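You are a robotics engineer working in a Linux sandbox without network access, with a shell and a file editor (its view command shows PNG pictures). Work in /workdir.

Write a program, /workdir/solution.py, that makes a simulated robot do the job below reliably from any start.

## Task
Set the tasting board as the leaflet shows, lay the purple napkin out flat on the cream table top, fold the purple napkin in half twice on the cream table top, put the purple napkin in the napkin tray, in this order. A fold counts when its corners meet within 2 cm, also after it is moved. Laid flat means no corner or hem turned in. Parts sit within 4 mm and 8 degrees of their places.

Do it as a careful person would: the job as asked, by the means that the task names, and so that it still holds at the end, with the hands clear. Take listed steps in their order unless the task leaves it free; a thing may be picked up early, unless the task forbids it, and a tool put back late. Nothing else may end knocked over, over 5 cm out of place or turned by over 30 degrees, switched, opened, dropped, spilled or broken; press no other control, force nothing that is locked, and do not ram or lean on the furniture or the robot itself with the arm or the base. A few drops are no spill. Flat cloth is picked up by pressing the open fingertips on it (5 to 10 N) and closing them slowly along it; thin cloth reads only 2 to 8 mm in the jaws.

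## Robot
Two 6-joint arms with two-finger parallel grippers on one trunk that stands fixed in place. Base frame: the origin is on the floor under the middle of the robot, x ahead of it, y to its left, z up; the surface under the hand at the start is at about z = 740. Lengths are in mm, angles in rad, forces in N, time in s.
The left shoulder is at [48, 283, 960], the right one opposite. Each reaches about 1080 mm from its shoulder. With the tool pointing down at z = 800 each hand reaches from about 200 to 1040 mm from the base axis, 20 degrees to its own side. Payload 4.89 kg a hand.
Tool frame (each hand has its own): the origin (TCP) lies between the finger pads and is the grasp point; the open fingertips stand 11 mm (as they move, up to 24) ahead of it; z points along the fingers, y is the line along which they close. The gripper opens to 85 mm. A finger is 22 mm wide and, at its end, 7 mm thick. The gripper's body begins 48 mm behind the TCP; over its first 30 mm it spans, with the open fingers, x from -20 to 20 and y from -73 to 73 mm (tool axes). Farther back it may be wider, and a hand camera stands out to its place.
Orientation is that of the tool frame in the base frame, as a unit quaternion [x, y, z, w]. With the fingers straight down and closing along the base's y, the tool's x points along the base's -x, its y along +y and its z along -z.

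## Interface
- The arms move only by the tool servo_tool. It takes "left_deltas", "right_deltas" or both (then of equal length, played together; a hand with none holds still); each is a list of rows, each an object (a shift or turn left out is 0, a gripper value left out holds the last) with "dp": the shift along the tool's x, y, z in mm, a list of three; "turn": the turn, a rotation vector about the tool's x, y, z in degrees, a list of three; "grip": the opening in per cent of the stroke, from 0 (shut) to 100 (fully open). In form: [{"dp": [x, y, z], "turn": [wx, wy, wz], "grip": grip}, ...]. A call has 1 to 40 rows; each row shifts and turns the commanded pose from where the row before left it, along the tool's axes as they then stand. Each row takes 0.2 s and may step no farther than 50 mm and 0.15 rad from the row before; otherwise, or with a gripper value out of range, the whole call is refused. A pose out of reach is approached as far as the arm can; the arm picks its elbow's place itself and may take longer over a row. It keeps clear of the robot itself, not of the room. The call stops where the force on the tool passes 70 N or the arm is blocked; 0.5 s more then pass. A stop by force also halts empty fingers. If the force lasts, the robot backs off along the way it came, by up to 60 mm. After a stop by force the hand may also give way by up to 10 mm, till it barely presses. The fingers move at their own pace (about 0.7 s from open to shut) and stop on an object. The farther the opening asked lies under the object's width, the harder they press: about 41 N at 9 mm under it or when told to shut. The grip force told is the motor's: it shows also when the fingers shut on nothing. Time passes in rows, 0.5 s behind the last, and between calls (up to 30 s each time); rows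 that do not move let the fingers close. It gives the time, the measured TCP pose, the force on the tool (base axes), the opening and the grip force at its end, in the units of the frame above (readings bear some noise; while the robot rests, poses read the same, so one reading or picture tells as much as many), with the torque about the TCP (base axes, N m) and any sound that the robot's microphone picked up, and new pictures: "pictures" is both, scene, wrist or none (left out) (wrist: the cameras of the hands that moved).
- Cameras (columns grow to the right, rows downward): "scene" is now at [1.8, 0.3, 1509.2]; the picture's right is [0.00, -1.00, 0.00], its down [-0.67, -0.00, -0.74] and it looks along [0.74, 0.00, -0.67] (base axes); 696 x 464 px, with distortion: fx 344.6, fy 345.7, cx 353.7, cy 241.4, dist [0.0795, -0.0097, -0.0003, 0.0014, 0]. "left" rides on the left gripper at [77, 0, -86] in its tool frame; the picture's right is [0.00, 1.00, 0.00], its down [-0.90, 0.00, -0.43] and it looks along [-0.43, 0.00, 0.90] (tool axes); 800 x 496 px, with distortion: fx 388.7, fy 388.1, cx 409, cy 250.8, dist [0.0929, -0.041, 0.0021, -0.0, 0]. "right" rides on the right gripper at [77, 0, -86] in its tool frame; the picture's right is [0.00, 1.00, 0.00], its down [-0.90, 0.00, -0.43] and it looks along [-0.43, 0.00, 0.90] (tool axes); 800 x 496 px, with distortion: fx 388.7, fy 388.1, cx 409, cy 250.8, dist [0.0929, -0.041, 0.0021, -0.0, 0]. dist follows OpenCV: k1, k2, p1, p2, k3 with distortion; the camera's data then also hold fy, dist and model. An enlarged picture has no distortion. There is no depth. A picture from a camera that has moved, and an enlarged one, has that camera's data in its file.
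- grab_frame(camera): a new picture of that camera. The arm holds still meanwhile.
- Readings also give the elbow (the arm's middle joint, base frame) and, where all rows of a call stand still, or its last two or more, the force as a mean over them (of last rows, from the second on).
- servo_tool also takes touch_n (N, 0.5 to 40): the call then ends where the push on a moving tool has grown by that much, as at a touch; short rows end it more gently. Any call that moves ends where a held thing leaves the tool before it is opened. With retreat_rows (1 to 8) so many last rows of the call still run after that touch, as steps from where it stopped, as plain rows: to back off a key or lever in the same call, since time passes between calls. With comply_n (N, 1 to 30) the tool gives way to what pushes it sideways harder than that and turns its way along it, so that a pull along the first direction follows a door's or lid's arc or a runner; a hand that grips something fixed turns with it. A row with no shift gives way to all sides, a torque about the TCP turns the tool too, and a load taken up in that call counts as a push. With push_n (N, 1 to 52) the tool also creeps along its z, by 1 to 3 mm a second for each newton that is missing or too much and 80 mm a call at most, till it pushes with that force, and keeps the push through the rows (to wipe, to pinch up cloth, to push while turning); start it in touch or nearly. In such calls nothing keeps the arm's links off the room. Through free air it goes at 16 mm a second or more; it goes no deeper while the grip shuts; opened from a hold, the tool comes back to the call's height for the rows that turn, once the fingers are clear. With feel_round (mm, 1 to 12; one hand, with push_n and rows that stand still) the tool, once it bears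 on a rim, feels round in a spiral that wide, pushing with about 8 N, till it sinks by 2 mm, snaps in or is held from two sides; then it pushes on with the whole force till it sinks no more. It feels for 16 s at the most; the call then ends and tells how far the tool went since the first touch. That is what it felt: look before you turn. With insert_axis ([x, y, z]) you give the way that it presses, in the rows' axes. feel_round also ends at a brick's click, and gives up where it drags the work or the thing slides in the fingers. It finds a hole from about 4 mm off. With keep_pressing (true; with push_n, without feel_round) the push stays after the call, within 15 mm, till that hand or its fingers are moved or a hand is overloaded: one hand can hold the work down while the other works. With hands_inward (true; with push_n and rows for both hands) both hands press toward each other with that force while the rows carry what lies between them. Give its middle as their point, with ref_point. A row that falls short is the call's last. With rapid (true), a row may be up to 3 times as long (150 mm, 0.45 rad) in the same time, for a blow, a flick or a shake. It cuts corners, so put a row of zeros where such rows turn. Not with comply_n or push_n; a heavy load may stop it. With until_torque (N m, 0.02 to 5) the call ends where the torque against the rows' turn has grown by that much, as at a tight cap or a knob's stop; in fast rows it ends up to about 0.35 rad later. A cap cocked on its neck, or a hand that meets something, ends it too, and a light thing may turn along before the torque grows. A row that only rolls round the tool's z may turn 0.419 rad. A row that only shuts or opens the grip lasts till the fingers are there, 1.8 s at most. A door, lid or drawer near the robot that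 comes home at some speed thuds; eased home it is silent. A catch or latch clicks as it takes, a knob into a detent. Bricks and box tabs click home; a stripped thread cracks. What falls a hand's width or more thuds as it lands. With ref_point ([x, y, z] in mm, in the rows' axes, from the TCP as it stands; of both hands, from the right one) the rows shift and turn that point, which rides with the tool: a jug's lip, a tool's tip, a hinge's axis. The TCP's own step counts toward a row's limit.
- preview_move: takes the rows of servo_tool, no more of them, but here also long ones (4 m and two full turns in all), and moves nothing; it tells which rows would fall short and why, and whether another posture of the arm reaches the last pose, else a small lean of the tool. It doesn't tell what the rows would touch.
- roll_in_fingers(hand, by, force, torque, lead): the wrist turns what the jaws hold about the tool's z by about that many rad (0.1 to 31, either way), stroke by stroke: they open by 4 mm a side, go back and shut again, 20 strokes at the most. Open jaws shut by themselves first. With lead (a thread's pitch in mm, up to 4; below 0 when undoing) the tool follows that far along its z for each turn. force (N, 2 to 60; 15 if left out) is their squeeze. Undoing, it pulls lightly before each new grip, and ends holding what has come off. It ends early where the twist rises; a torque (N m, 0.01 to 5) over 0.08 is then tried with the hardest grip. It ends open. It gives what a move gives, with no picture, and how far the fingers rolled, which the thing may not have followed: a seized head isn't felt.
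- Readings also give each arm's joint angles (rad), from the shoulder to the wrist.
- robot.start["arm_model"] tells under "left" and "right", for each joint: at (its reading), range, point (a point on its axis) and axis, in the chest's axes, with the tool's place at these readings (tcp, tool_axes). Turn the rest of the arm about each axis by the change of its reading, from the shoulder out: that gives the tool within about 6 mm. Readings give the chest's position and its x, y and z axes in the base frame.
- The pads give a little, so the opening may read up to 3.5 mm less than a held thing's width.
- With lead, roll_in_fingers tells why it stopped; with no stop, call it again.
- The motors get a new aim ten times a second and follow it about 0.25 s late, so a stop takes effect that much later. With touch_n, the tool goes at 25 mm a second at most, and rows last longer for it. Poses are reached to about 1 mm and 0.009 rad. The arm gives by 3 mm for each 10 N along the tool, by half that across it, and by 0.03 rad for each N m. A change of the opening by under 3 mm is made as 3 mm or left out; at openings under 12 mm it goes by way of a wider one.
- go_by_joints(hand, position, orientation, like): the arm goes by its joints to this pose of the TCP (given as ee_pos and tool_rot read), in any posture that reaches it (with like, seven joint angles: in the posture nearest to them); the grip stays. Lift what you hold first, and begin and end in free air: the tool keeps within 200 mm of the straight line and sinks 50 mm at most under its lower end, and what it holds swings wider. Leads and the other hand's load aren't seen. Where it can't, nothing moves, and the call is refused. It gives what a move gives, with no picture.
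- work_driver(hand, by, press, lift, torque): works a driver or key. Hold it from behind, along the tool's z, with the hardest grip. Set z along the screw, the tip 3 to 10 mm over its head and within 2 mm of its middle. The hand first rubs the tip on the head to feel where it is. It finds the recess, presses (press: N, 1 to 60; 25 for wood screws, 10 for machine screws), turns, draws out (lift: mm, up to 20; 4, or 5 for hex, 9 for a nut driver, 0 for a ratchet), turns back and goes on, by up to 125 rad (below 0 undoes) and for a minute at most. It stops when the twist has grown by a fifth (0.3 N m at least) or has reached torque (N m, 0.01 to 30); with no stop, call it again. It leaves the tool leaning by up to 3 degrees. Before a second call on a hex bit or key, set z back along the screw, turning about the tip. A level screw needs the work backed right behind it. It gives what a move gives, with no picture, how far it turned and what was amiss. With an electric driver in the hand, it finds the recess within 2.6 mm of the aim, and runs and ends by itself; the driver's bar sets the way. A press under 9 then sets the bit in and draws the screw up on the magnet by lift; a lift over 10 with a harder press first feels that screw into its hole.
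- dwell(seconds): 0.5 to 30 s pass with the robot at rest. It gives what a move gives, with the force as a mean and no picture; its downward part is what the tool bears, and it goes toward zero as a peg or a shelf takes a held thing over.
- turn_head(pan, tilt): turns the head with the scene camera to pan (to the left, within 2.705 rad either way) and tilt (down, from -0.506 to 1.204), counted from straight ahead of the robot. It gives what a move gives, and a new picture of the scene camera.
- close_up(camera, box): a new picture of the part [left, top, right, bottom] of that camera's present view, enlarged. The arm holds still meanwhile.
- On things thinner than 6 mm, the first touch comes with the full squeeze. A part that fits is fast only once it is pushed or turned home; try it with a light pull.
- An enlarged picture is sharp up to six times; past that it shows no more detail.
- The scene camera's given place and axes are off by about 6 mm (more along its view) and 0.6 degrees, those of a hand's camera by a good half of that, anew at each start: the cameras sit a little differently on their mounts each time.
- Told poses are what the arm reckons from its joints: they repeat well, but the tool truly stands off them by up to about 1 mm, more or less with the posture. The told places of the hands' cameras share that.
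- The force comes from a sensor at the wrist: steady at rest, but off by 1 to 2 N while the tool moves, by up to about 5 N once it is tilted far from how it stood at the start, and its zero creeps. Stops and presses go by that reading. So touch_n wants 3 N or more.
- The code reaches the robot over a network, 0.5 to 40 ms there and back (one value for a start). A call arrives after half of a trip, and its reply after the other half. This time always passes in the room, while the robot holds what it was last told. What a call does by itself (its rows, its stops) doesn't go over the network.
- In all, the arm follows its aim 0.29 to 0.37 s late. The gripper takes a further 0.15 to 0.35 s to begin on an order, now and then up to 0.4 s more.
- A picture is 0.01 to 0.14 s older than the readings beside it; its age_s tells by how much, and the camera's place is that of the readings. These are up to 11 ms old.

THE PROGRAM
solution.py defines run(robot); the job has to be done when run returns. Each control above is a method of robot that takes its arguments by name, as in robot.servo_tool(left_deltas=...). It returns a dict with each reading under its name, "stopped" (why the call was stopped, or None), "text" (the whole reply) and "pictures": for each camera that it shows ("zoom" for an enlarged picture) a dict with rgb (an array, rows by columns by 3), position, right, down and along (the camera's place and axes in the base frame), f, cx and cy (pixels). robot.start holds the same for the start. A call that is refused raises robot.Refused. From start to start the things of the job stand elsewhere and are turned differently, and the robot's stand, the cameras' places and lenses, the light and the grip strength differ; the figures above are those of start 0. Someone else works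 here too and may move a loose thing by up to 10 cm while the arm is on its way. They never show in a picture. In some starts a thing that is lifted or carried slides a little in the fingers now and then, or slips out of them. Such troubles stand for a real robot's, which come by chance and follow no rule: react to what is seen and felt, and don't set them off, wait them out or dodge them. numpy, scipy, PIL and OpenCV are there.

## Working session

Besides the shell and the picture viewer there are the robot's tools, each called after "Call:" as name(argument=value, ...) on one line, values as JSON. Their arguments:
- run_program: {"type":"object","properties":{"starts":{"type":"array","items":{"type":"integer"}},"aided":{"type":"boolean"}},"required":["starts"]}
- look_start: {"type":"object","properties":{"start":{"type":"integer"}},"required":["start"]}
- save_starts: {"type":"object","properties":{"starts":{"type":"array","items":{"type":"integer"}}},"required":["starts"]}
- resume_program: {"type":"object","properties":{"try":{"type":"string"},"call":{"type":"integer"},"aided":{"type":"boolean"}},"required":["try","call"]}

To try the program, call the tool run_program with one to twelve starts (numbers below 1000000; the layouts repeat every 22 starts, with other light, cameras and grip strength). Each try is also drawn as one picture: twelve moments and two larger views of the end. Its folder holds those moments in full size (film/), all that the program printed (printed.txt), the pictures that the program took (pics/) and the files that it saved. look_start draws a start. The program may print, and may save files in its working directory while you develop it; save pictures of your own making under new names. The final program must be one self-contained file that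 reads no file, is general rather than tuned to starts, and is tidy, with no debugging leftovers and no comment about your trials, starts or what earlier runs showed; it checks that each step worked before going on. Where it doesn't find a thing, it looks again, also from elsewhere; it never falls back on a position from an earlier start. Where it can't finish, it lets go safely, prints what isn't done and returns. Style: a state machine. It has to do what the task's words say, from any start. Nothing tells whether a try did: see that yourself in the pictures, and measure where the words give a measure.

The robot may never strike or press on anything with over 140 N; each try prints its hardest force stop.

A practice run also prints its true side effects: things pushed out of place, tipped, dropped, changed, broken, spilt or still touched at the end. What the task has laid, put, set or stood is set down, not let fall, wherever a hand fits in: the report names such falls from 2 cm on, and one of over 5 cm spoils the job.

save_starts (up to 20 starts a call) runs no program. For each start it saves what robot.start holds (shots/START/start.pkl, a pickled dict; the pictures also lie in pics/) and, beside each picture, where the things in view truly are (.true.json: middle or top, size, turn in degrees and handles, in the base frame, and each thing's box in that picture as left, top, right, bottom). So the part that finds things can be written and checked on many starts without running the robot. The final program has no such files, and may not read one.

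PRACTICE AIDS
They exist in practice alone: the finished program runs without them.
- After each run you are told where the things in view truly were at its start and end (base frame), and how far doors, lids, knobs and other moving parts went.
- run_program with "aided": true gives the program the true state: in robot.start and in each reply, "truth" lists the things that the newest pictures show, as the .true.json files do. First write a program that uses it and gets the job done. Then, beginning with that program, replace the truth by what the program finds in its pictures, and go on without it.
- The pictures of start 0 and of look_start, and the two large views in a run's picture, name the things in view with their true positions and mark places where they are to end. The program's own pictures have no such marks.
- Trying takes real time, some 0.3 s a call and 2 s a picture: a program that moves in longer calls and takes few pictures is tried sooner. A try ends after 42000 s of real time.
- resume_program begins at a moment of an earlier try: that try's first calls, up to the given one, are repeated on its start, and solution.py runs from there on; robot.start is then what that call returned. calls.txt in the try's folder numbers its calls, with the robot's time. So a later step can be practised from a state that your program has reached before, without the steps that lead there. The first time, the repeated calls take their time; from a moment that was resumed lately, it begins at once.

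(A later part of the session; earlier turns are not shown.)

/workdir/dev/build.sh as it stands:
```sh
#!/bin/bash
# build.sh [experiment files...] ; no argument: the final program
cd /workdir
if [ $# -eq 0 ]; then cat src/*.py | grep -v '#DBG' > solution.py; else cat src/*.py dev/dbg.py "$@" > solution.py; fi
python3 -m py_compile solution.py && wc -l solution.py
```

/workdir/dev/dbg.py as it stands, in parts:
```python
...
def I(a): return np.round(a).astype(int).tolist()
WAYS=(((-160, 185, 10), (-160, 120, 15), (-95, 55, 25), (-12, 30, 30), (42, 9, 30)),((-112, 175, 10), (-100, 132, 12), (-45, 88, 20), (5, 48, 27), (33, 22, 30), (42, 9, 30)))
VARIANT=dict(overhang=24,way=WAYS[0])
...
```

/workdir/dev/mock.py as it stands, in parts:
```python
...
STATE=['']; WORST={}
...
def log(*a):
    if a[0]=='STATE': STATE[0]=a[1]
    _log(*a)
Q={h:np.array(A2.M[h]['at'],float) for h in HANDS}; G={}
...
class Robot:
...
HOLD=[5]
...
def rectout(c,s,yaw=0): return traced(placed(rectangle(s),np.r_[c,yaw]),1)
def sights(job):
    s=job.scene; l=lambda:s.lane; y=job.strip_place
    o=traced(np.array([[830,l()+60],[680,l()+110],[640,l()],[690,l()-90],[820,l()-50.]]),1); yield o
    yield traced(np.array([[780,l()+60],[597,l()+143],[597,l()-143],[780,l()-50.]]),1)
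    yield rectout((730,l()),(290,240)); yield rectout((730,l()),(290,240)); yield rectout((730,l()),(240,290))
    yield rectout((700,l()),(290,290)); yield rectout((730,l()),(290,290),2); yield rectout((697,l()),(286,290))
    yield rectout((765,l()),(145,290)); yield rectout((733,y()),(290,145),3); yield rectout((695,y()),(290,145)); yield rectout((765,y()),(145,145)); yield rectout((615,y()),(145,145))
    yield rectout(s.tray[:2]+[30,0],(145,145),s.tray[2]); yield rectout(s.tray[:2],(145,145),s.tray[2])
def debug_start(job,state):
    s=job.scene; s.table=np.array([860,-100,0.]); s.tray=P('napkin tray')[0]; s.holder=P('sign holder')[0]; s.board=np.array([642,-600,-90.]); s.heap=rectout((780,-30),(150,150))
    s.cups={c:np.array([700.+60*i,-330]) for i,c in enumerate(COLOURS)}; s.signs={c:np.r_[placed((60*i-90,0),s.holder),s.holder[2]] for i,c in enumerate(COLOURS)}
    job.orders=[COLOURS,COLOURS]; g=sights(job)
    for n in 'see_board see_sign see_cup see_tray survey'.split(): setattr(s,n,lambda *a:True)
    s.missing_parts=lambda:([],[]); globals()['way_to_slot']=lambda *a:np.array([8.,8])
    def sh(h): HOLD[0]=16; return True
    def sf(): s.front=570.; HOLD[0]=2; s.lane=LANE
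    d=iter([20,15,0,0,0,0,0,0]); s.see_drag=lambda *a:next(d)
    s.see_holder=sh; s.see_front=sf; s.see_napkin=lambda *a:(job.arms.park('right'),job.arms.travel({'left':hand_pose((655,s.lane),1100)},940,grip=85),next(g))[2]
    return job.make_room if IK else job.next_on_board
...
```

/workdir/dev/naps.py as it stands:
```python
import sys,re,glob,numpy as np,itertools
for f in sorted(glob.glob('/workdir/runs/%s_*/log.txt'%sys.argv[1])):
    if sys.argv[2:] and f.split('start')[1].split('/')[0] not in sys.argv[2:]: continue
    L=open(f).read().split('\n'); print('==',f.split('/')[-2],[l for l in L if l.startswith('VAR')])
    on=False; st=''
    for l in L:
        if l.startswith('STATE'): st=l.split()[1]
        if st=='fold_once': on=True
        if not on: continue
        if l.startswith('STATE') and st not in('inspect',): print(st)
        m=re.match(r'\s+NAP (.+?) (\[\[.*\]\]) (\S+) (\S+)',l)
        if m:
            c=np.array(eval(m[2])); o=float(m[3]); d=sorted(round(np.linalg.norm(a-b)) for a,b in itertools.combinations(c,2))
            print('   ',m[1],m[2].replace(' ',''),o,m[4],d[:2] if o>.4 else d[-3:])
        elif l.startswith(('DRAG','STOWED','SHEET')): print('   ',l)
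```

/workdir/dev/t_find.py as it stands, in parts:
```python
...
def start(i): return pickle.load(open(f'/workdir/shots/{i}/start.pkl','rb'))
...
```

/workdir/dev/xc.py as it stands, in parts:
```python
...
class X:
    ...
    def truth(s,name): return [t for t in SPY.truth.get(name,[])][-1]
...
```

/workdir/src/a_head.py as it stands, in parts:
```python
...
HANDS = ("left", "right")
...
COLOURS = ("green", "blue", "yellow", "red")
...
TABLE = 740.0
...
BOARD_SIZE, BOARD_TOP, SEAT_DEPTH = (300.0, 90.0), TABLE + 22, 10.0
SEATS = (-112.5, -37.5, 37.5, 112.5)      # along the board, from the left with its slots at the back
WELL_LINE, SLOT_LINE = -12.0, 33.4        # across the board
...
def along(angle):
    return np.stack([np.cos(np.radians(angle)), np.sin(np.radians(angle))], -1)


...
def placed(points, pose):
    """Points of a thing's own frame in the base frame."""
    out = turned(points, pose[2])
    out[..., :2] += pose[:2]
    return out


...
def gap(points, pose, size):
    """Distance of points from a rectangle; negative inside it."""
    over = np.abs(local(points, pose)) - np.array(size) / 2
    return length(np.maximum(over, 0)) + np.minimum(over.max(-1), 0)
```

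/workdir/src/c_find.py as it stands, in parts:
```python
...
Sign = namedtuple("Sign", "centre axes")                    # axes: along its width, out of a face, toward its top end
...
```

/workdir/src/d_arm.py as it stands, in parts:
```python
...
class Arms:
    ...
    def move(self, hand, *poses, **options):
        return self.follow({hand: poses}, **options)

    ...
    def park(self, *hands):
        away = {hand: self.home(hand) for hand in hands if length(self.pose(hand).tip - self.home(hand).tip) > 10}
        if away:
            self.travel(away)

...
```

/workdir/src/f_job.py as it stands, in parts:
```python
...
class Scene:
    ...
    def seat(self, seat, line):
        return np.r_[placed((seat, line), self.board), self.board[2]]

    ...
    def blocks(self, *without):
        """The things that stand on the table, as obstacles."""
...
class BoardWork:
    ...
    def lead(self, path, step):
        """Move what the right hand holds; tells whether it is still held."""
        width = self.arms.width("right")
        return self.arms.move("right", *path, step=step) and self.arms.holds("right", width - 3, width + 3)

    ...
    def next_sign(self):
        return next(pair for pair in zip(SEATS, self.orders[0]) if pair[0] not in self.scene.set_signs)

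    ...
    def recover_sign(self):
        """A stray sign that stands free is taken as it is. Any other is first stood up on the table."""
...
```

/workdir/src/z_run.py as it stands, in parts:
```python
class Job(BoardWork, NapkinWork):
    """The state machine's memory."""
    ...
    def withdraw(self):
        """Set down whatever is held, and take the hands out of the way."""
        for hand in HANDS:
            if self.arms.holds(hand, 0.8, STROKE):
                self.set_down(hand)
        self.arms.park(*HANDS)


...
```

```bash
cd /workdir/dev; sed -e '/^def debug_start/,$d' mock.py > t_raise.py; cat >> t_raise.py <<'E'
IK=True; rng=np.random.default_rng(int(sys.argv[1]))
for i in range(20):
    T=layouts.truth(int(rng.integers(20)))
    r=Robot(); Q.update({h:np.array(A2.M[h]['at'],float) for h in HANDS}); job=Job(r); s=job.scene
    tb=[t for t in T if 'table' in t['name'] and 'centre' in t]
    s.tray=P('napkin tray')[0]; s.holder=P('sign holder')[0]; s.table=np.array([860,tb[0]['centre'][1] if tb else 0,0.]); s.board=np.array([642,s.table[1]-500,-90.])
    nap=[t for t in T if t['name']=='purple napkin'][0]; s.heap=rectout(nap.get('centre',nap.get('top',[780,0]))[:2],(190,190))
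    cups=[t for t in T if 'cup' in t['name'] and 'centre' in t]; s.cups={c:np.array(t['centre'][:2],float) for c,t in zip(COLOURS,cups)}
    k=int(rng.integers(4)); s.set_signs={SEATS[j]:COLOURS[j] for j in range(k)}; s.signs={c:np.r_[placed((60*j-90,0),s.holder),s.holder[2],748] for j,c in enumerate(COLOURS) if j>k}
    job.orders=[COLOURS,COLOURS]
    tilt=[90,90,90,68,112,35,180,90][i%8]; roll=[0,0,0,0,0,0,0,30][i%8]
    R=Rotation.from_euler('z',rng.uniform(0,360),degrees=True)*Rotation.from_euler('x',tilt,degrees=True)*Rotation.from_euler('z',roll,degrees=True)
    ax=R.inv().as_matrix()
    while True:
        xy=s.holder[:2]+(s.seat(SEATS[k],SLOT_LINE)[:2]-s.holder[:2])*rng.uniform(.1,1)+rng.normal(size=2)*30
        on=gap(xy,s.board,BOARD_SIZE)<-10
        if min(gap(xy,b.pose,b.size)-b.radius for b in s.blocks(*['board']*bool(on)))>28: break
    c=np.r_[xy,TABLE+22*on+abs(ax[:,2])@[20,2.5,30]]; sign=Sign(c,ax); s.strays={COLOURS[k]:xy}; s.see_stray=lambda c:sign
    job.arms.park(*HANDS); STATE[0]=str(i); sh=job.shift_sign; out=[]
    def shift(a,b,w,n): HOLD[0]=w; out.append((I(a.tip),round(a.yaw),I(a.lean),'->',I(b.tip),round(b.yaw),I(b.lean),w)); return sh(a,b,w,n)
    job.shift_sign=shift; t=time.time()
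    try: st=job.recover_sign().__name__
    except Stuck as e: st=str(e)
    print(tilt,roll,bool(on),st,WORST.get(str(i)),round(time.time()-t,1)); [print('     ',*o) for o in out]
E
python3 t_raise.py 0 2>&1 | cut -c1-170
```

```text
90 0 False look_at_sign {'wrist': 819, 'elbow': 536, 'limit': 35, 'cost': 0, 'joint': ('right', 5)} 1.8
      [730, -494, 738] 7 [0, 0] -> [776, -524, 738] -98 [0, 0] 40.0
      [774, -539, 745] -98 [6, 45] -> [776, -521, 785] -98 [-6, -45] 40.0
90 0 False look_at_sign {'wrist': 656, 'elbow': 527, 'limit': 35, 'cost': 0, 'joint': ('right', 5)} 2.1
      [800, -417, 738] -113 [0, 0] -> [763, -362, 738] 93 [0, 0] 40.0
      [763, -365, 745] 93 [3, -45] -> [764, -383, 785] 93 [-3, 45] 40.0
Traceback (most recent call last):
  File "/workdir/dev/t_raise.py", line 66, in <module>
    s.tray=P('napkin tray')[0]; s.holder=P('sign holder')[0]; s.table=np.array([860,tb[0]['centre'][1] if tb else 0,0.]); s.board=np.array([642,s.table[1]-500,-90.])
           ~~~~~~~~~~~~~~~~^^^
IndexError: list index out of range
```

```bash
cd /workdir/dev; sed -i 's/^    r=Robot(); Q.update/    if not (P("napkin tray") and P("sign holder")): continue\n    r=Robot(); Q.update/' t_raise.py; (python3 t_raise.py 0 > /tmp/o0 2>&1 & python3 t_raise.py 1 > /tmp/o1 2>&1; wait); cat /tmp/o0 /tmp/o1 | sed "s/'wrist': [0-9]*, 'elbow': [0-9]*, //" | awk '/^[0-9T]/{printf "\n%s",$0; n=0; next} n++==0{printf " | %s",$0}' | tr -s ' ' | cut -c1-190
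```

```text
90 0 False look_at_sign {'limit': 35, 'cost': 0, 'joint': ('right', 5)} 1.7 | [730, -494, 738] 7 [0, 0] -> [776, -524, 738] -98 [0, 0] 40.0
90 0 False look_at_sign {'limit': 35, 'cost': 0, 'joint': ('right', 5)} 2.0 | [800, -417, 738] -113 [0, 0] -> [763, -362, 738] 93 [0, 0] 40.0
68 0 False look_at_sign {'limit': 35, 'cost': 0, 'joint': ('right', 5)} 1.5 | [772, -324, 751] 18 [10, 3] -> [764, -320, 740] 98 [2, -11] 40.0
35 0 True look_at_sign {'limit': 35, 'cost': 0, 'joint': ('right', 5)} 1.9 | [664, -527, 788] -37 [-22, 17] -> [776, -524, 743] -98 [-4, -27] 40.0
180 0 False look_at_sign {'limit': 35, 'cost': 0, 'joint': ('right', 5)} 2.1 | [730, -562, 770] 50 [29, 34] -> [776, -560, 745] -101 [9, 44] 40.0
90 30 False look_at_sign {'limit': 35, 'cost': 0, 'joint': ('right', 5)} 1.7 | [716, -489, 750] 34 [-12, -8] -> [776, -560, 740] -11 [15, -3] 60.0
90 0 False look_at_sign {'limit': 35, 'cost': 0, 'joint': ('right', 5)} 1.6 | [788, -371, 738] 31 [0, 0] -> [764, -320, 738] 98 [0, 0] 40.0
68 0 False look_at_sign {'limit': 35, 'cost': 0, 'joint': ('right', 5)} 1.8 | [777, -361, 751] -57 [6, -9] -> [776, -356, 740] 95 [1, -11] 40.0
112 0 False look_at_sign {'limit': 35, 'cost': 0, 'joint': ('right', 5)} 1.9 | [725, -345, 758] -111 [4, 10] -> [767, -338, 740] 98 [-2, 11] 40.0
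90 0 False look_at_sign {'limit': 35, 'cost': 0, 'joint': ('right', 5)} 1.7 | [729, -381, 738] -27 [0, 0] -> [788, -379, 738] 3 [0, 0] 60.0
68 0 False look_at_sign {'limit': 35, 'cost': 0, 'joint': ('right', 5)} 2.0 | [837, -347, 751] -108 [-3, -10] -> [800, -332, 740] 97 [1, -11] 40.0
112 0 False look_at_sign {'limit': 35, 'cost': 0, 'joint': ('right', 5)} 1.5 | [800, -315, 751] 108 [3, -10] -> [788, -320, 740] 98 [-1, 11] 40.0
180 0 False look_at_sign {'limit': 18, 'cost': 0, 'joint': ('right', 6)} 3.8 | [769, -327, 770] 138 [-34, 30] -> [764, -320, 745] -82 [-6, 45] 40.0
90 30 False look_at_sign {'limit': 35, 'cost': 0, 'joint': ('right', 5)} 1.7 | [754, -551, 750] -79 [-3, 15] -> [776, -548, 740] -10 [15, -3] 60.0
90 0 False look_at_sign {'limit': 35, 'cost': 0, 'joint': ('right', 5)} 1.5 | [803, -400, 738] 10 [0, 0] -> [812, -416, 738] -90 [0, 0] 40.0
112 0 False look_at_sign {'limit': 35, 'cost': 0, 'joint': ('right', 5)} 1.5 | [756, -366, 751] 4 [-11, -1] -> [764, -320, 740] 98 [-2, 11] 40.0
180 0 False look_at_sign {'limit': 35, 'cost': 0, 'joint': ('right', 5)} 2.1 | [758, -503, 770] -11 [44, -8] -> [776, -500, 745] -96 [5, 45] 40.0
90 30 True look_at_sign {'limit': 35, 'cost': 0, 'joint': ('right', 5)} 1.9 | [668, -361, 772] -6 [-15, 2] -> [764, -320, 740] 8 [15, 2] 60.0
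90 0 True look_at_sign {'limit': 35, 'cost': 0, 'joint': ('right', 5)} 1.7 | [645, -388, 760] -28 [0, 0] -> [764, -320, 738] -82 [0, 0] 40.0
68 0 False look_at_sign {'limit': 35, 'cost': 0, 'joint': ('right', 5)} 1.9 | [784, -367, 751] 7 [-11, -1] -> [776, -332, 740] 97 [-1, 11] 40.0
```

```bash
cd /workdir; cat > dev/x6.py <<'E'

def debug_start(job,state):
    k=int(round(SPY.start['pictures']['scene']['f']*10)); rng=np.random.default_rng(k)
    VARIANT.update(overhang=(22,26)[k//2%2],way=WAYS[k%2],signs=20); log('VAR',VARIANT['overhang'],k%2); print(VARIANT['overhang'],k%2)
    drops={1:True,3:True}; lead=job.lead; now=['']
    def lead2(path,step):
        n=len(job.scene.set_signs)
        if now[0]=='set_sign' and step==28 and len(path)>4 and drops.pop(n,False):
            i=int(len(path)*rng.uniform(.25,.85)); tip=rng.uniform()<.6
            job.arms.move('right',*path[:i],step=28)
            rest=[p._replace(lean=p.lean+tip*14*along(p.yaw+90)) for p in path[i:i+3]]
            job.arms.move('right',*rest,step=28,grip=30); log('FORCED DROP',i,len(path),tip)
            return False
        return lead(path,step)
    job.lead=lead2
    def rigid():
        s=state; fails=0
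        while s!=job.make_room:
            try:
                now[0]=s.__name__; log("STATE", s.__name__); s=s()
            except Stuck as e:
                print('RIGID STUCK',e); log('RIGID STUCK',e); job.withdraw(); fails+=1
                if fails>2: break
                if len(job.scene.set_signs)<4:
                    seat,c=job.next_sign(); job.scene.set_signs[seat]=c; job.scene.strays.pop(c,None); job.tries['set the signs']=8; job.tries['look over the table']=5; s=job.survey
                    job.scene.missing_parts=lambda:([],[])
                else: break
        return job.make_room
    return rigid
E
dev/build.sh dev/x6.py; cd dev; sed -i 's/yield rectout((765,y()),(145,145)); yield rectout((615,y()),(145,145))/yield rectout((765,y()),(145,145)); yield rectout((715,y()),(145,145)); yield rectout((618,y()),(145,145))/; s/np.r_\[placed((60\*i-90,0),s.holder),s.holder\[2\]\]/np.r_[placed((60*i-90,0),s.holder),s.holder[2],748]/' mock.py; python3 mock.py 70 0 | tr '\n' ';' | cut -c1-2500; echo; (python3 mock.py 1 -100 ik & python3 mock.py 1 60 ik; wait) | grep -e square -e stow
```

```text
2174 solution.py
CUP short -4.0;STATE next_on_board;STATE set_cup;CUP short -4.0;STATE next_on_board;STATE set_cup;CUP short -4.0;STATE next_on_board;STATE check_board;STATE make_room;LANE -70 [ 60. -10.   0.];STATE make_room;LANE -70 [0. 0. 0.];STATE inspect;SHEET [158.1 186.8] [110.5 117. ] 0.0 72.8 area 0.31;STATE spread;HEM [680. 110.] [690. -90.] 222;STATE straighten_hem;STATE inspect;SHEET [200.9 205.3] [110. 286.] 0.0 1.0 area 0.43;STATE spread;HEM [597. 143.] [ 597. -143.] 288;STATE lay_out;STATE inspect;SHEET [290. 290.] [240. 240.] 0.0 0.91 area 0.83;STATE spread;HEM [585. 120.] [ 585. -120.] 242;STATE straighten_hem;STATE inspect;SHEET [290. 290.] [240. 240.]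 0.0 0.91 area 0.83;STATE spread;HEM [585. 120.] [ 585. -120.] 242;STATE turn_sheet;STATE inspect;SHEET [240. 240.] [290. 290.] 0.0 0.91 area 0.83;STATE spread;HEM [610. 145.] [ 610. -145.] 292;STATE lay_out;STATE inspect;SHEET [290. 290.] [290. 290.] 0.0 0.9 area 1.0;STATE draw_back;STATE inspect;SHEET [290. 290.] [290. 290.] 0.0 1.0 area 1.0;STATE fold_once;EDGE [-35.  -0.] -2.0;EDGE [-0. -0.] -0.0;DRAG [20 15] far [840. 840.] depth [16.3 16.3];DRAG [0 0] far [860. 855.] depth [16.3 16.3];STATE inspect;SHEET [145. 145.] [290. 290.] 0.0 0.99 area 0.5;STATE turn_strip;STATE inspect;SHEET [290. 290.] [145. 145.] 0.0 0.99 area 0.5;STATE fold_again;EDGE [-38.   0.] -3.0;EDGE [-0.  0.] 0.0;DRAG [0 0] far [840. 840.] depth [15.4 15.4];STATE inspect;SHEET [145. 145.] [145. 145.] 0.0 0.99 area 0.25;STATE turn_square;STATE inspect;SHEET [145. 145.] [145. 145.] 0.0 0.99 area 0.25;STATE stow;EDGE [-96.5   0. ] 0.0;EDGE [0.5 0. ] 0.0;TRAY [828. 239. -73.];STATE check_tray;STOWED [145. 145.] [145. 145.] 0.0 0.99 [ 8.8 28.7] -3.81;STATE tidy_up;END 2.85;All done.;544.5999999999998;

60 turn_square {'wrist': 529, 'elbow': 471, 'limit': 57, 'cost': 0, 'joint': ('left', 3)}
60 stow {'wrist': 511, 'elbow': 413, 'limit': 21, 'cost': 0, 'joint': ('left', 3)}
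-100 turn_square {'wrist': 379, 'elbow': 420, 'limit': 27, 'cost': 0, 'joint': ('left', 3)}
-100 stow {'wrist': 334, 'elbow': 265, 'limit': 21, 'cost': 0, 'joint': ('left', 3)}
```

Call:
run_program(starts=[0,191,35,271,30,24,31,41,47,70,94,142], aided=true)

```text
start 0: the program ran to its end; ended at 1754 s after 932 calls; force stops 0; side effects: none; picture: runs/027_start0/film.png
truly, at the start (base frame, mm): tasting board middle [964.0, 82.0, 751.0], turned -86.0 degrees; tasting cup middle [692.0, -174.0, 759.0], turned 87.0 degrees; name sign middle [779.0, -337.0, 778.0], turned -91.0 degrees; tasting cup middle [911.0, -376.0, 759.0], turned 99.0 degrees; name sign middle [778.0, -397.0, 778.0], turned -91.0 degrees; tasting cup middle [782.0, -113.0, 759.0], turned -113.0 degrees; name sign middle [781.0, -217.0, 778.0], turned -91.0 degrees; tasting cup middle [672.0, -400.0, 759.0], turned -98.0 degrees; name sign middle [780.0, -277.0, 778.0], turned -91.0 degrees; purple napkin middle [735.0, 0.0, 759.0], its own corners [[830.0, 10.0, 741.0], [753.0, -41.0, 741.0], [618.0, -38.0, 741.0], [683.0, 93.0, 741.0]], 25% lying open; cream table top top [860.0, 0.0, 740.0], turned -90.0 degrees; napkin tray top [733.0, 373.0, 745.0], turned -105.0 degrees; napkin tray middle [733.0, 373.0, 750.0], turned -105.0 degrees; sign holder middle [780.0, -307.0, 748.0], turned -91.0 degrees
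truly, at the end (base frame, mm): tasting board middle [641.0, -501.0, 751.0], turned -90.0 degrees; tasting cup middle [629.0, -390.0, 771.0], turned 87.0 degrees; name sign middle [671.0, -390.0, 782.0], turned -90.0 degrees; tasting cup middle [628.0, -464.0, 771.0], turned 99.0 degrees; name sign middle [673.0, -463.0, 782.0], turned -90.0 degrees; tasting cup middle [628.0, -537.0, 771.0], turned -53.0 degrees; name sign middle [673.0, -538.0, 782.0], turned -90.0 degrees; tasting cup middle [628.0, -613.0, 771.0], turned -101.0 degrees; name sign middle [673.0, -612.0, 782.0], turned 90.0 degrees; purple napkin middle [737.0, 370.0, 748.0], its own corners [[651.0, 320.0, 758.0], [655.0, 326.0, 745.0], [651.0, 322.0, 746.0], [660.0, 329.0, 747.0]], 26% lying open; cream table top top [860.0, 0.0, 740.0], turned -90.0 degrees; napkin tray top [733.0, 373.0, 745.0], turned -105.0 degrees; napkin tray middle [733.0, 373.0, 750.0], turned -105.0 degrees; sign holder middle [740.0, -353.0, 748.0], turned -92.0 degrees
26 0
RIGID STUCK could not look over the table
All done.

start 191: the program ran to its end; ended at 1074 s after 563 calls; force stops 0; side effects: none; picture: runs/027_start191/film.png
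truly, at the start (base frame, mm): tasting board middle [1045.0, 36.0, 751.0], turned 64.0 degrees; tasting cup middle [754.0, -139.0, 759.0], turned 94.0 degrees; name sign middle [874.0, -248.0, 778.0], turned -98.0 degrees; tasting cup middle [809.0, -25.0, 759.0], turned -21.0 degrees; name sign middle [866.0, -307.0, 778.0], turned -98.0 degrees; tasting cup middle [692.0, -32.0, 759.0], turned 6.0 degrees; name sign middle [892.0, -129.0, 778.0], turned -98.0 degrees; tasting cup middle [623.0, -151.0, 759.0], turned -86.0 degrees; name sign middle [883.0, -189.0, 778.0], turned -98.0 degrees; purple napkin middle [744.0, 123.0, 757.0], its own corners [[837.0, 169.0, 741.0], [811.0, 80.0, 740.0], [713.0, 22.0, 749.0], [675.0, 204.0, 741.0]], 30% lying open; cream table top top [860.0, 100.0, 740.0], turned -90.0 degrees; napkin tray top [887.0, 339.0, 745.0], turned -86.0 degrees; sign holder middle [879.0, -218.0, 748.0], turned -98.0 degrees
truly, at the end (base frame, mm): tasting board middle [642.0, -400.0, 751.0], turned 90.0 degrees; tasting cup middle [653.0, -512.0, 771.0], turned 93.0 degrees; name sign middle [608.0, -510.0, 782.0], turned 90.0 degrees; tasting cup middle [652.0, -438.0, 771.0], turned -21.0 degrees; name sign middle [608.0, -437.0, 782.0], turned 90.0 degrees; tasting cup middle [654.0, -364.0, 771.0], turned 56.0 degrees; name sign middle [609.0, -363.0, 782.0], turned 90.0 degrees; tasting cup middle [653.0, -288.0, 771.0], turned -87.0 degrees; name sign middle [764.0, -306.0, 760.0], turned 61.0 degrees; purple napkin middle [887.0, 341.0, 749.0], its own corners [[828.0, 264.0, 755.0], [821.0, 281.0, 746.0], [824.0, 261.0, 746.0], [824.0, 265.0, 755.0]], 26% lying open; cream table top top [860.0, 100.0, 740.0], turned -90.0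 degrees; napkin tray top [887.0, 339.0, 745.0], turned -86.0 degrees; napkin tray middle [887.0, 339.0, 750.0], turned -86.0 degrees
22 0
RIGID STUCK there is no room to stand a fallen sign up
All done.

start 35: the program ran to its end; ended at 1070 s after 545 calls; force stops 0; side effects: none; picture: runs/027_start35/film.png
truly, at the start (base frame, mm): tasting board middle [1016.0, -67.0, 751.0], turned -96.0 degrees; tasting cup middle [806.0, -200.0, 759.0], turned -154.0 degrees; name sign middle [805.0, -399.0, 778.0], turned -88.0 degrees; tasting cup middle [659.0, -249.0, 759.0], turned 161.0 degrees; name sign middle [807.0, -459.0, 778.0], turned -88.0 degrees; tasting cup middle [649.0, -419.0, 759.0], turned -93.0 degrees; name sign middle [801.0, -279.0, 778.0], turned -88.0 degrees; tasting cup middle [671.0, -502.0, 759.0], turned -20.0 degrees; name sign middle [803.0, -339.0, 778.0], turned -88.0 degrees; purple napkin middle [777.0, -42.0, 758.0], its own corners [[879.0, -14.0, 742.0], [839.0, -97.0, 741.0], [695.0, -136.0, 742.0], [753.0, 36.0, 741.0]], 31% lying open; cream table top top [860.0, -50.0, 740.0], turned -90.0 degrees; napkin tray top [839.0, 247.0, 745.0], turned -121.0 degrees; napkin tray middle [839.0, 247.0, 750.0], turned -121.0 degrees; sign holder middle [804.0, -369.0, 748.0], turned -88.0 degrees
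truly, at the end (base frame, mm): tasting board middle [638.0, -548.0, 751.0], turned -90.0 degrees; tasting cup middle [625.0, -437.0, 771.0], turned -103.0 degrees; name sign middle [670.0, -437.0, 782.0], turned -90.0 degrees; tasting cup middle [625.0, -511.0, 771.0], turned 161.0 degrees; name sign middle [670.0, -510.0, 782.0], turned 90.0 degrees; tasting cup middle [626.0, -585.0, 771.0], turned -93.0 degrees; name sign middle [671.0, -584.0, 782.0], turned -90.0 degrees; tasting cup middle [627.0, -660.0, 771.0], turned -20.0 degrees; name sign middle [672.0, -659.0, 782.0], turned 90.0 degrees; purple napkin middle [838.0, 249.0, 748.0], its own corners [[741.0, 223.0, 750.0], [763.0, 230.0, 745.0], [744.0, 223.0, 746.0], [743.0, 225.0, 749.0]], 26% lying open; cream table top top [860.0, -50.0, 740.0], turned -90.0 degrees; napkin tray top [839.0, 247.0, 745.0], turned -121.0 degrees; sign holder middle [804.0, -369.0, 748.0], turned -88.0 degrees
26 0
All done.

start 271: the program ran to its end; ended at 1558 s after 805 calls; force stops 0; side effects: none; picture: runs/027_start271/film.png
truly, at the start (base frame, mm): tasting board middle [1024.0, -8.0, 751.0], turned -54.0 degrees; tasting cup middle [769.0, -105.0, 759.0], turned -159.0 degrees; name sign middle [847.0, -355.0, 778.0], turned -71.0 degrees; tasting cup middle [667.0, -350.0, 759.0], turned -86.0 degrees; name sign middle [866.0, -411.0, 778.0], turned -71.0 degrees; tasting cup middle [655.0, -147.0, 759.0], turned -9.0 degrees; name sign middle [808.0, -241.0, 778.0], turned -71.0 degrees; tasting cup middle [957.0, -247.0, 759.0], turned -99.0 degrees; name sign middle [827.0, -298.0, 778.0], turned -71.0 degrees; purple napkin middle [723.0, 50.0, 756.0], its own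 corners [[827.0, 63.0, 741.0], [764.0, 2.0, 741.0], [590.0, -2.0, 743.0], [734.0, 124.0, 741.0]], 30% lying open; cream table top top [860.0, 0.0, 740.0], turned -90.0 degrees; napkin tray top [836.0, 340.0, 745.0], turned -52.0 degrees; sign holder middle [837.0, -326.0, 748.0], turned -71.0 degrees
truly, at the end (base frame, mm): tasting board middle [643.0, -501.0, 751.0], turned -90.0 degrees; tasting cup middle [631.0, -389.0, 771.0], turned -158.0 degrees; name sign middle [672.0, -389.0, 782.0], turned -90.0 degrees; tasting cup middle [631.0, -463.0, 771.0], turned -85.0 degrees; name sign middle [676.0, -463.0, 782.0], turned -90.0 degrees; tasting cup middle [631.0, -537.0, 771.0], turned -9.0 degrees; name sign middle [676.0, -537.0, 782.0], turned -89.0 degrees; tasting cup middle [632.0, -612.0, 771.0], turned -99.0 degrees; name sign middle [676.0, -611.0, 782.0], turned 90.0 degrees; purple napkin middle [837.0, 337.0, 748.0], its own corners [[820.0, 238.0, 746.0], [828.0, 247.0, 746.0], [827.0, 240.0, 748.0], [821.0, 240.0, 747.0]], 27% lying open; cream table top top [860.0, 0.0, 740.0], turned -90.0 degrees; napkin tray top [836.0, 340.0, 745.0], turned -52.0 degrees; napkin tray middle [836.0, 340.0, 750.0], turned -52.0 degrees; sign holder middle [836.0, -326.0, 748.0], turned -72.0 degrees
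26 1
RIGID STUCK could not look over the table
All done.

start 30: the program ran to its end; ended at 979 s after 507 calls; force stops 0; side effects: none; picture: runs/027_start30/film.png
truly, at the start (base frame, mm): tasting board middle [1014.0, 13.0, 751.0], turned -69.0 degrees; tasting cup middle [658.0, -370.0, 759.0], turned -75.0 degrees; name sign middle [939.0, -320.0, 778.0], turned -61.0 degrees; tasting cup middle [766.0, -131.0, 759.0], turned -9.0 degrees; name sign middle [967.0, -372.0, 778.0], turned -61.0 degrees; tasting cup middle [687.0, -181.0, 759.0], turned 56.0 degrees; name sign middle [881.0, -214.0, 778.0], turned -61.0 degrees; tasting cup middle [766.0, -216.0, 759.0], turned -157.0 degrees; name sign middle [910.0, -267.0, 778.0], turned -61.0 degrees; purple napkin middle [777.0, 58.0, 758.0], its own corners [[879.0, 86.0, 742.0], [839.0, 3.0, 741.0], [695.0, -36.0, 742.0], [753.0, 136.0, 741.0]], 31% lying open; cream table top top [860.0, 50.0, 740.0], turned -90.0 degrees; napkin tray top [880.0, 444.0, 745.0], turned -56.0 degrees; sign holder middle [924.0, -293.0, 748.0], turned -61.0 degrees
truly, at the end (base frame, mm): tasting board middle [753.0, -452.0, 751.0], turned -90.0 degrees; tasting cup middle [741.0, -339.0, 771.0], turned -78.0 degrees; name sign middle [786.0, -340.0, 782.0], turned -91.0 degrees; tasting cup middle [741.0, -414.0, 771.0], turned -10.0 degrees; name sign middle [785.0, -414.0, 782.0], turned 89.0 degrees; tasting cup middle [740.0, -489.0, 771.0], turned 56.0 degrees; name sign middle [785.0, -488.0, 782.0], turned -91.0 degrees; tasting cup middle [740.0, -562.0, 771.0], turned -153.0 degrees; name sign middle [784.0, -563.0, 782.0], turned -90.0 degrees; purple napkin middle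 [878.0, 447.0, 748.0], its own corners [[780.0, 457.0, 746.0], [787.0, 467.0, 758.0], [779.0, 461.0, 755.0], [785.0, 464.0, 747.0]], 26% lying open; cream table top top [860.0, 50.0, 740.0], turned -90.0 degrees; napkin tray top [880.0, 444.0, 745.0], turned -56.0 degrees; napkin tray middle [880.0, 444.0, 750.0], turned -56.0 degrees
26 1
All done.

start 24: the program ran to its end; ended at 955 s after 497 calls; force stops 0; side effects: none; picture: runs/027_start24/film.png
truly, at the start (base frame, mm): tasting board middle [1052.0, 94.0, 751.0], turned -93.0 degrees; tasting cup middle [873.0, -14.0, 759.0], turned -152.0 degrees; name sign middle [890.0, -222.0, 778.0], turned -89.0 degrees; tasting cup middle [673.0, -46.0, 759.0], turned 126.0 degrees; name sign middle [891.0, -282.0, 778.0], turned -89.0 degrees; tasting cup middle [786.0, -93.0, 759.0], turned -19.0 degrees; name sign middle [889.0, -102.0, 778.0], turned -89.0 degrees; tasting cup middle [773.0, -185.0, 759.0], turned 141.0 degrees; name sign middle [889.0, -162.0, 778.0], turned -89.0 degrees; purple napkin middle [727.0, 98.0, 757.0], its own corners [[817.0, 158.0, 753.0], [791.0, 76.0, 741.0], [691.0, -29.0, 747.0], [646.0, 185.0, 741.0]], 35% lying open; cream table top top [860.0, 100.0, 740.0], turned -90.0 degrees; napkin tray top [823.0, 453.0, 745.0], turned -124.0 degrees; napkin tray middle [823.0, 453.0, 750.0], turned -124.0 degrees; sign holder middle [890.0, -192.0, 748.0], turned -89.0 degrees
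truly, at the end (base frame, mm): tasting board middle [643.0, -404.0, 751.0], turned -90.0 degrees; tasting cup middle [631.0, -294.0, 771.0], turned -152.0 degrees; name sign middle [676.0, -293.0, 782.0], turned -90.0 degrees; tasting cup middle [630.0, -367.0, 771.0], turned -145.0 degrees; name sign middle [677.0, -367.0, 782.0], turned -90.0 degrees; tasting cup middle [632.0, -441.0, 771.0], turned -19.0 degrees; name sign middle [676.0, -441.0, 782.0], turned -90.0 degrees; tasting cup middle [631.0, -516.0, 771.0], turned 142.0 degrees; name sign middle [676.0, -515.0, 782.0], turned 90.0 degrees; purple napkin middle [836.0, 447.0, 748.0], its own corners [[815.0, 538.0, 746.0], [818.0, 542.0, 757.0], [812.0, 546.0, 751.0], [820.0, 537.0, 746.0]], 27% lying open; cream table top top [860.0, 100.0, 740.0], turned -90.0 degrees; napkin tray top [823.0, 453.0, 745.0], turned -124.0 degrees; napkin tray middle [823.0, 453.0, 750.0], turned -124.0 degrees
22 1
All done.

start 31: the program ran to its end; ended at 873 s after 444 calls; force stops 0; side effects: none; picture: runs/027_start31/film.png
truly, at the start (base frame, mm): tasting board middle [1016.0, -36.0, 751.0], turned -67.0 degrees; tasting cup middle [671.0, -293.0, 759.0], turned 175.0 degrees; name sign middle [852.0, -325.0, 778.0], turned -91.0 degrees; tasting cup middle [819.0, -491.0, 759.0], turned 145.0 degrees; name sign middle [851.0, -385.0, 778.0], turned -91.0 degrees; tasting cup middle [746.0, -106.0, 759.0], turned 21.0 degrees; name sign middle [853.0, -205.0, 778.0], turned -91.0 degrees; tasting cup middle [636.0, -205.0, 759.0], turned 145.0 degrees; name sign middle [852.0, -265.0, 778.0], turned -91.0 degrees; purple napkin middle [739.0, 30.0, 757.0], its own corners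 [[842.0, 32.0, 741.0], [804.0, -56.0, 741.0], [675.0, -64.0, 741.0], [722.0, 136.0, 741.0]], 33% lying open; cream table top top [860.0, 0.0, 740.0], turned -90.0 degrees; napkin tray top [896.0, 285.0, 745.0], turned -118.0 degrees; sign holder middle [852.0, -295.0, 748.0], turned -91.0 degrees; napkin tray middle [896.0, 285.0, 750.0], turned -118.0 degrees
truly, at the end (base frame, mm): tasting board middle [643.0, -499.0, 751.0], turned -90.0 degrees; tasting cup middle [630.0, -389.0, 771.0], turned 174.0 degrees; name sign middle [676.0, -389.0, 782.0], turned -90.0 degrees; tasting cup middle [630.0, -462.0, 771.0], turned 145.0 degrees; name sign middle [675.0, -462.0, 782.0], turned 90.0 degrees; tasting cup middle [630.0, -537.0, 771.0], turned -50.0 degrees; name sign middle [675.0, -537.0, 782.0], turned -90.0 degrees; tasting cup middle [629.0, -611.0, 771.0], turned 145.0 degrees; name sign middle [675.0, -610.0, 782.0], turned -90.0 degrees; purple napkin middle [897.0, 278.0, 748.0], its own corners [[798.0, 255.0, 747.0], [807.0, 259.0, 747.0], [805.0, 254.0, 746.0], [803.0, 252.0, 749.0]], 27% lying open; cream table top top [860.0, 0.0, 740.0], turned -90.0 degrees; napkin tray top [896.0, 285.0, 745.0], turned -118.0 degrees; sign holder middle [851.0, -295.0, 748.0], turned -91.0 degrees
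22 1
All done.

start 41: the program ran to its end; ended at 1096 s after 568 calls; force stops 0; side effects: none; picture: runs/027_start41/film.png
truly, at the start (base frame, mm): tasting board middle [1013.0, 81.0, 751.0], turned 77.0 degrees; tasting cup middle [641.0, -87.0, 759.0], turned 6.0 degrees; name sign middle [910.0, -323.0, 778.0], turned -101.0 degrees; tasting cup middle [648.0, -347.0, 759.0], turned 148.0 degrees; name sign middle [899.0, -382.0, 778.0], turned -101.0 degrees; tasting cup middle [724.0, -169.0, 759.0], turned 164.0 degrees; name sign middle [932.0, -206.0, 778.0], turned -101.0 degrees; tasting cup middle [689.0, -477.0, 759.0], turned -98.0 degrees; name sign middle [921.0, -265.0, 778.0], turned -101.0 degrees; purple napkin middle [745.0, 53.0, 762.0], its own corners [[834.0, 43.0, 741.0], [758.0, -2.0, 741.0], [656.0, 9.0, 741.0], [704.0, 153.0, 741.0]], 23% lying open; cream table top top [860.0, 0.0, 740.0], turned -90.0 degrees; napkin tray top [742.0, 340.0, 745.0], turned -65.0 degrees; napkin tray middle [742.0, 340.0, 750.0], turned -65.0 degrees; sign holder middle [916.0, -294.0, 748.0], turned -101.0 degrees
truly, at the end (base frame, mm): tasting board middle [743.0, -500.0, 751.0], turned 90.0 degrees; tasting cup middle [755.0, -612.0, 771.0], turned 7.0 degrees; name sign middle [710.0, -610.0, 782.0], turned 90.0 degrees; tasting cup middle [755.0, -537.0, 771.0], turned 148.0 degrees; name sign middle [710.0, -538.0, 782.0], turned 90.0 degrees; tasting cup middle [755.0, -463.0, 771.0], turned 164.0 degrees; name sign middle [710.0, -462.0, 782.0], turned 90.0 degrees; tasting cup middle [753.0, -388.0, 771.0], turned -132.0 degrees; name sign middle [710.0, -389.0, 782.0], turned -90.0 degrees;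 purple napkin middle [740.0, 343.0, 749.0], its own corners [[646.0, 370.0, 746.0], [651.0, 373.0, 749.0], [646.0, 371.0, 748.0], [646.0, 367.0, 746.0]], 26% lying open; cream table top top [860.0, 0.0, 740.0], turned -90.0 degrees; napkin tray top [742.0, 340.0, 745.0], turned -65.0 degrees; napkin tray middle [742.0, 340.0, 750.0], turned -65.0 degrees
26 1
All done.

start 47: the program ran to its end; ended at 1264 s after 717 calls; force stops 0; side effects: none; picture: runs/027_start47/film.png
truly, at the start (base frame, mm): tasting board middle [1030.0, -213.0, 751.0], turned -118.0 degrees; tasting cup middle [659.0, -472.0, 759.0], turned -136.0 degrees; name sign middle [847.0, -300.0, 778.0], turned -86.0 degrees; tasting cup middle [637.0, -111.0, 759.0], turned 147.0 degrees; name sign middle [851.0, -360.0, 778.0], turned -86.0 degrees; tasting cup middle [713.0, -226.0, 759.0], turned -52.0 degrees; name sign middle [838.0, -180.0, 778.0], turned -86.0 degrees; tasting cup middle [752.0, -135.0, 759.0], turned 81.0 degrees; name sign middle [843.0, -240.0, 778.0], turned -86.0 degrees; purple napkin middle [746.0, 69.0, 755.0], its own corners [[863.0, 94.0, 741.0], [825.0, -7.0, 741.0], [693.0, -44.0, 742.0], [678.0, 194.0, 741.0]], 40% lying open; cream table top top [860.0, 0.0, 740.0], turned -90.0 degrees; napkin tray top [844.0, 321.0, 745.0], turned -116.0 degrees; sign holder middle [845.0, -270.0, 748.0], turned -86.0 degrees; napkin tray middle [844.0, 321.0, 750.0], turned -116.0 degrees
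truly, at the end (base frame, mm): tasting board middle [751.0, -481.0, 751.0], turned -79.0 degrees; tasting cup middle [717.0, -376.0, 771.0], turned -130.0 degrees; name sign middle [758.0, -366.0, 782.0], turned -79.0 degrees; tasting cup middle [728.0, -453.0, 778.0], turned 159.0 degrees; name sign middle [747.0, -425.0, 772.0], turned 7.0 degrees; tasting cup middle [713.0, -226.0, 759.0], turned -52.0 degrees; name sign middle [790.0, -510.0, 782.0], turned -78.0 degrees; tasting cup middle [901.0, -161.0, 762.0], turned 8.0 degrees; name sign middle [811.0, -390.0, 760.0], turned 5.0 degrees; purple napkin middle [845.0, 320.0, 748.0], its own corners [[748.0, 289.0, 748.0], [757.0, 287.0, 747.0], [752.0, 287.0, 746.0], [760.0, 281.0, 749.0]], 26% lying open; cream table top top [860.0, 0.0, 740.0], turned -90.0 degrees; napkin tray top [844.0, 321.0, 745.0], turned -116.0 degrees; napkin tray middle [844.0, 321.0, 750.0], turned -116.0 degrees; sign holder middle [836.0, -271.0, 748.0], turned -86.0 degrees
22 1
RIGID STUCK could not look over the table
RIGID STUCK a cup does not go into its well
Not done: set the tasting board

start 70: the program ran to its end; ended at 1174 s after 612 calls; force stops 0; side effects: none; picture: runs/027_start70/film.png
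truly, at the start (base frame, mm): tasting board middle [1003.0, -290.0, 751.0], turned -88.0 degrees; tasting cup middle [716.0, -538.0, 759.0], turned 114.0 degrees; name sign middle [859.0, -330.0, 778.0], turned -103.0 degrees; tasting cup middle [652.0, -435.0, 759.0], turned -103.0 degrees; name sign middle [846.0, -388.0, 778.0], turned -103.0 degrees; tasting cup middle [658.0, -325.0, 759.0], turned 165.0 degrees; name sign middle [886.0, -213.0, 778.0], turned -103.0 degrees; tasting cup middle [774.0, -452.0, 759.0], turned -94.0 degrees; name sign middle [872.0, -271.0, 778.0], turned -103.0 degrees; purple napkin middle [786.0, -32.0, 755.0], its own corners [[884.0, -25.0, 741.0], [816.0, -87.0, 741.0], [703.0, -108.0, 742.0], [730.0, 69.0, 741.0]], 31% lying open; cream table top top [860.0, -100.0, 740.0], turned -90.0 degrees; napkin tray top [828.0, 239.0, 745.0], turned -73.0 degrees; napkin tray middle [828.0, 239.0, 750.0], turned -73.0 degrees; sign holder middle [866.0, -301.0, 748.0], turned -103.0 degrees
truly, at the end (base frame, mm): tasting board middle [641.0, -600.0, 751.0], turned -90.0 degrees; tasting cup middle [628.0, -488.0, 771.0], turned 114.0 degrees; name sign middle [673.0, -488.0, 782.0], turned -90.0 degrees; tasting cup middle [629.0, -561.0, 771.0], turned -103.0 degrees; name sign middle [674.0, -563.0, 782.0], turned 90.0 degrees; tasting cup middle [629.0, -637.0, 771.0], turned 166.0 degrees; name sign middle [674.0, -637.0, 782.0], turned -90.0 degrees; tasting cup middle [631.0, -712.0, 771.0], turned -94.0 degrees; name sign middle [675.0, -710.0, 782.0], turned 90.0 degrees; purple napkin middle [826.0, 239.0, 748.0], its own corners [[776.0, 149.0, 748.0], [781.0, 159.0, 747.0], [780.0, 156.0, 746.0], [780.0,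 150.0, 752.0]], 27% lying open; cream table top top [860.0, -100.0, 740.0], turned -90.0 degrees; napkin tray top [828.0, 239.0, 745.0], turned -73.0 degrees; sign holder middle [865.0, -300.0, 748.0], turned -102.0 degrees
22 1
All done.

start 94: the program ran to its end; ended at 967 s after 484 calls; force stops 0; side effects: none; picture: runs/027_start94/film.png
truly, at the start (base frame, mm): tasting board middle [987.0, 12.0, 751.0], turned 108.0 degrees; tasting cup middle [649.0, -274.0, 759.0], turned -159.0 degrees; name sign middle [806.0, -292.0, 778.0], turned -102.0 degrees; tasting cup middle [935.0, -286.0, 759.0], turned 161.0 degrees; name sign middle [793.0, -351.0, 778.0], turned -102.0 degrees; tasting cup middle [785.0, -479.0, 759.0], turned -9.0 degrees; name sign middle [831.0, -175.0, 778.0], turned -102.0 degrees; tasting cup middle [675.0, -394.0, 759.0], turned -30.0 degrees; name sign middle [819.0, -234.0, 778.0], turned -102.0 degrees; purple napkin middle [777.0, 8.0, 758.0], its own corners [[879.0, 35.0, 742.0], [839.0, -47.0, 741.0], [695.0, -86.0, 742.0], [753.0, 86.0, 741.0]], 31% lying open; cream table top top [860.0, 0.0, 740.0], turned -90.0 degrees; napkin tray top [770.0, 266.0, 745.0], turned -88.0 degrees; napkin tray middle [770.0, 266.0, 750.0], turned -88.0 degrees; sign holder middle [812.0, -263.0, 748.0], turned -102.0 degrees
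truly, at the end (base frame, mm): tasting board middle [642.0, -503.0, 751.0], turned 90.0 degrees; tasting cup middle [654.0, -616.0, 771.0], turned -152.0 degrees; name sign middle [610.0, -614.0, 782.0], turned 90.0 degrees; tasting cup middle [655.0, -542.0, 771.0], turned 161.0 degrees; name sign middle [609.0, -541.0, 782.0], turned 90.0 degrees; tasting cup middle [654.0, -467.0, 771.0], turned -9.0 degrees; name sign middle [609.0, -467.0, 782.0], turned 90.0 degrees; tasting cup middle [654.0, -393.0, 771.0], turned -30.0 degrees; name sign middle [610.0, -392.0, 782.0], turned 90.0 degrees; purple napkin middle [770.0, 260.0, 748.0], its own corners [[702.0, 185.0, 747.0], [703.0, 195.0, 746.0], [705.0, 192.0, 746.0], [700.0, 189.0, 746.0]], 25% lying open; cream table top top [860.0, 0.0, 740.0], turned -90.0 degrees; napkin tray top [770.0, 266.0, 745.0], turned -88.0 degrees; napkin tray middle [770.0, 266.0, 750.0], turned -88.0 degrees; sign holder middle [813.0, -262.0, 748.0], turned -103.0 degrees
22 1
All done.

start 142: the program ran to its end; ended at 1025 s after 539 calls; force stops 0; side effects: none; picture: runs/027_start142/film.png
truly, at the start (base frame, mm): tasting board middle [1023.0, 138.0, 751.0], turned 54.0 degrees; tasting cup middle [692.0, -72.0, 759.0], turned 108.0 degrees; name sign middle [821.0, -128.0, 778.0], turned -101.0 degrees; tasting cup middle [827.0, -272.0, 759.0], turned -45.0 degrees; name sign middle [809.0, -187.0, 778.0], turned -101.0 degrees; tasting cup middle [742.0, -307.0, 759.0], turned 55.0 degrees; name sign middle [845.0, -10.0, 778.0], turned -101.0 degrees; tasting cup middle [630.0, -210.0, 759.0], turned -139.0 degrees; name sign middle [833.0, -69.0, 778.0], turned -101.0 degrees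; purple napkin middle [740.0, 140.0, 757.0], its own corners [[829.0, 178.0, 742.0], [781.0, 100.0, 741.0], [634.0, 57.0, 748.0], [749.0, 230.0, 741.0]], 31% lying open; cream table top top [860.0, 100.0, 740.0], turned -90.0 degrees; napkin tray top [781.0, 441.0, 745.0], turned -99.0 degrees; sign holder middle [827.0, -98.0, 748.0], turned -101.0 degrees; napkin tray middle [781.0, 441.0, 750.0], turned -99.0 degrees
truly, at the end (base frame, mm): tasting board middle [641.0, -404.0, 751.0], turned 90.0 degrees; tasting cup middle [653.0, -516.0, 771.0], turned 108.0 degrees; name sign middle [608.0, -515.0, 782.0], turned 90.0 degrees; tasting cup middle [653.0, -442.0, 771.0], turned 5.0 degrees; name sign middle [608.0, -442.0, 782.0], turned 90.0 degrees; tasting cup middle [652.0, -367.0, 771.0], turned 78.0 degrees; name sign middle [608.0, -366.0, 782.0], turned 90.0 degrees; tasting cup middle [653.0, -293.0, 771.0], turned -139.0 degrees; name sign middle [607.0, -294.0, 782.0], turned -90.0 degrees; purple napkin middle [779.0, 443.0, 747.0], its own corners [[723.0, 523.0, 746.0], [729.0, 523.0, 754.0], [719.0, 523.0, 748.0], [724.0, 523.0, 747.0]], 26% lying open; cream table top top [860.0, 100.0, 740.0], turned -90.0 degrees; napkin tray top [781.0, 441.0, 745.0], turned -99.0 degrees; napkin tray middle [781.0, 441.0, 750.0], turned -99.0 degrees
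26 1
All done.
```

```bash
cd /workdir; cp -r src src_027; for s in 0 191 35 271 30 24 31 41 47 70 94 142; do python3 dev/naps.py 027 $s | awk '/^==/{printf "%s %s %s: ",$2,$4,$5} /^(fold_once|turn_strip|fold_again|turn_square|stow|check_tray|spread|lay_out|put_down)/{printf " | %s",$1} /^    (look|in tray|scooped)/{sub(/.*\]\] /,""); if (1) {n=split($0,a," "); printf " %s",a[n]}} /DRAG/{printf " D"}'| tr -d ']' ; echo; done; for s in 0 191 35 271 30 24 31 41 47 70 94 142; do echo $s $(grep -c 'STATE lay_out' runs/027_start$s/log.txt) $(grep -c 'STATE straighten' runs/027_start$s/log.txt) $(grep STOWED runs/027_start$s/log.txt); done
```

```text
027_start0 26 0':  | fold_once 290 283 D 18 | turn_strip 19 | fold_again 20 18 D 17 | turn_square 18 | stow 17 17 16 17 | check_tray 17
027_start191 22 0':  | fold_once 289 283 D 22 | turn_strip 23 | fold_again 23 22 D 21 | turn_square 21 | stow 21 25 22 | check_tray 20
027_start35 26 0':  | fold_once 283 283 D 18 | turn_strip 17 | fold_again 18 18 D D 22 | turn_square 22 | stow 20 22 28 | check_tray 24
027_start271 26 1':  | fold_once 289 290 D D 8 | turn_strip 9 | fold_again 8 8 D 13 | turn_square 10 | stow 11 10 18 37 | check_tray 12
027_start30 26 1':  | fold_once 289 289 D 17 | turn_strip 15 | fold_again 14 14 D 14 | turn_square 14 | stow 13 14 15 21 | check_tray 17
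027_start24 22 1':  | fold_once 291 291 291 D 8 | turn_strip 7 | fold_again 8 8 D 14 | turn_square 14 | stow 14 14 13 17 | check_tray 13
027_start31 22 1':  | fold_once 287 288 D 5 | turn_strip 6 | fold_again 6 5 D 11 | turn_square 12 | stow 12 11 11 10 | check_tray 10
027_start41 26 1':  | fold_once 289 291 292 D 7 | turn_strip 4 | fold_again 4 5 D 6 | turn_square 6 | stow 10 15 9 | check_tray 8
027_start47 22 1':  | fold_once 283 281 D 9 | turn_strip 9 | fold_again 10 10 D 12 | turn_square 11 | stow 13 12 14 | check_tray 14
027_start70 22 1':  | fold_once 287 284 D 5 | turn_strip 6 | fold_again 5 5 D D 14 | turn_square 13 | stow 14 14 14 | check_tray 11
027_start94 22 1':  | fold_once 289 289 D 3 | turn_strip 3 | fold_again 3 3 D 9 | turn_square 9 | stow 11 12 20 | check_tray 10
027_start142 26 1':  | fold_once 292 292 293 D 9 | turn_strip 7 | fold_again 7 7 D 12 | turn_square 11 | stow 16 14 18 | check_tray 12
0 2 4 STOWED [152.8 151. ] [152.1 149.4] 4.24 1.61 [ 0.2 -7.1] -21.14
191 2 1 STOWED [149.1 148.5] [151.4 154. ] 6.95 2.71 [2.1 0.7] -25.79
35 4 1 STOWED [149.6 149.5] [152.9 151.1] 3.27 2.24 [ 4.9 -1.6] -21.71
271 2 4 STOWED [150.1 158.4] [151.7 146.8] 7.69 6.67 [0.7 0.1] -21.93
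30 2 1 STOWED [149.5 151.5] [149.9 149.9] 7.35 2.26 [1.5 1.2] -24.8
24 2 1 STOWED [154.3 153.5] [153.1 155.7] 8.76 2.73 [ 0.6 -15.4] -11.41
31 1 1 STOWED [152.1 150.6] [151.2 149.2] 3.52 1.45 [-2.9 -6.8] -20.27
41 2 1 STOWED [147.1 147.8] [151.8 149.4] 8.5 3.59 [ 0.4 -0.4] -28.01
47 1 1 STOWED [151.5 152.4] [149.6 152.7] 7.06 1.41 [ 2.4 -3.5] -23.13
70 1 1 STOWED [153. 153.8] [151.5 151.2] 4.8 2.28 [-0.7 2.1] -24.97
94 2 2 STOWED [150.2 148.4] [152.2 150.8] 2.64 1.85 [ 3. -3.8] -23.43
142 2 2 STOWED [150.3 148. ] [150.4 150.9] 4.97 1.41 [-1.8 -0.2] -25.17
```

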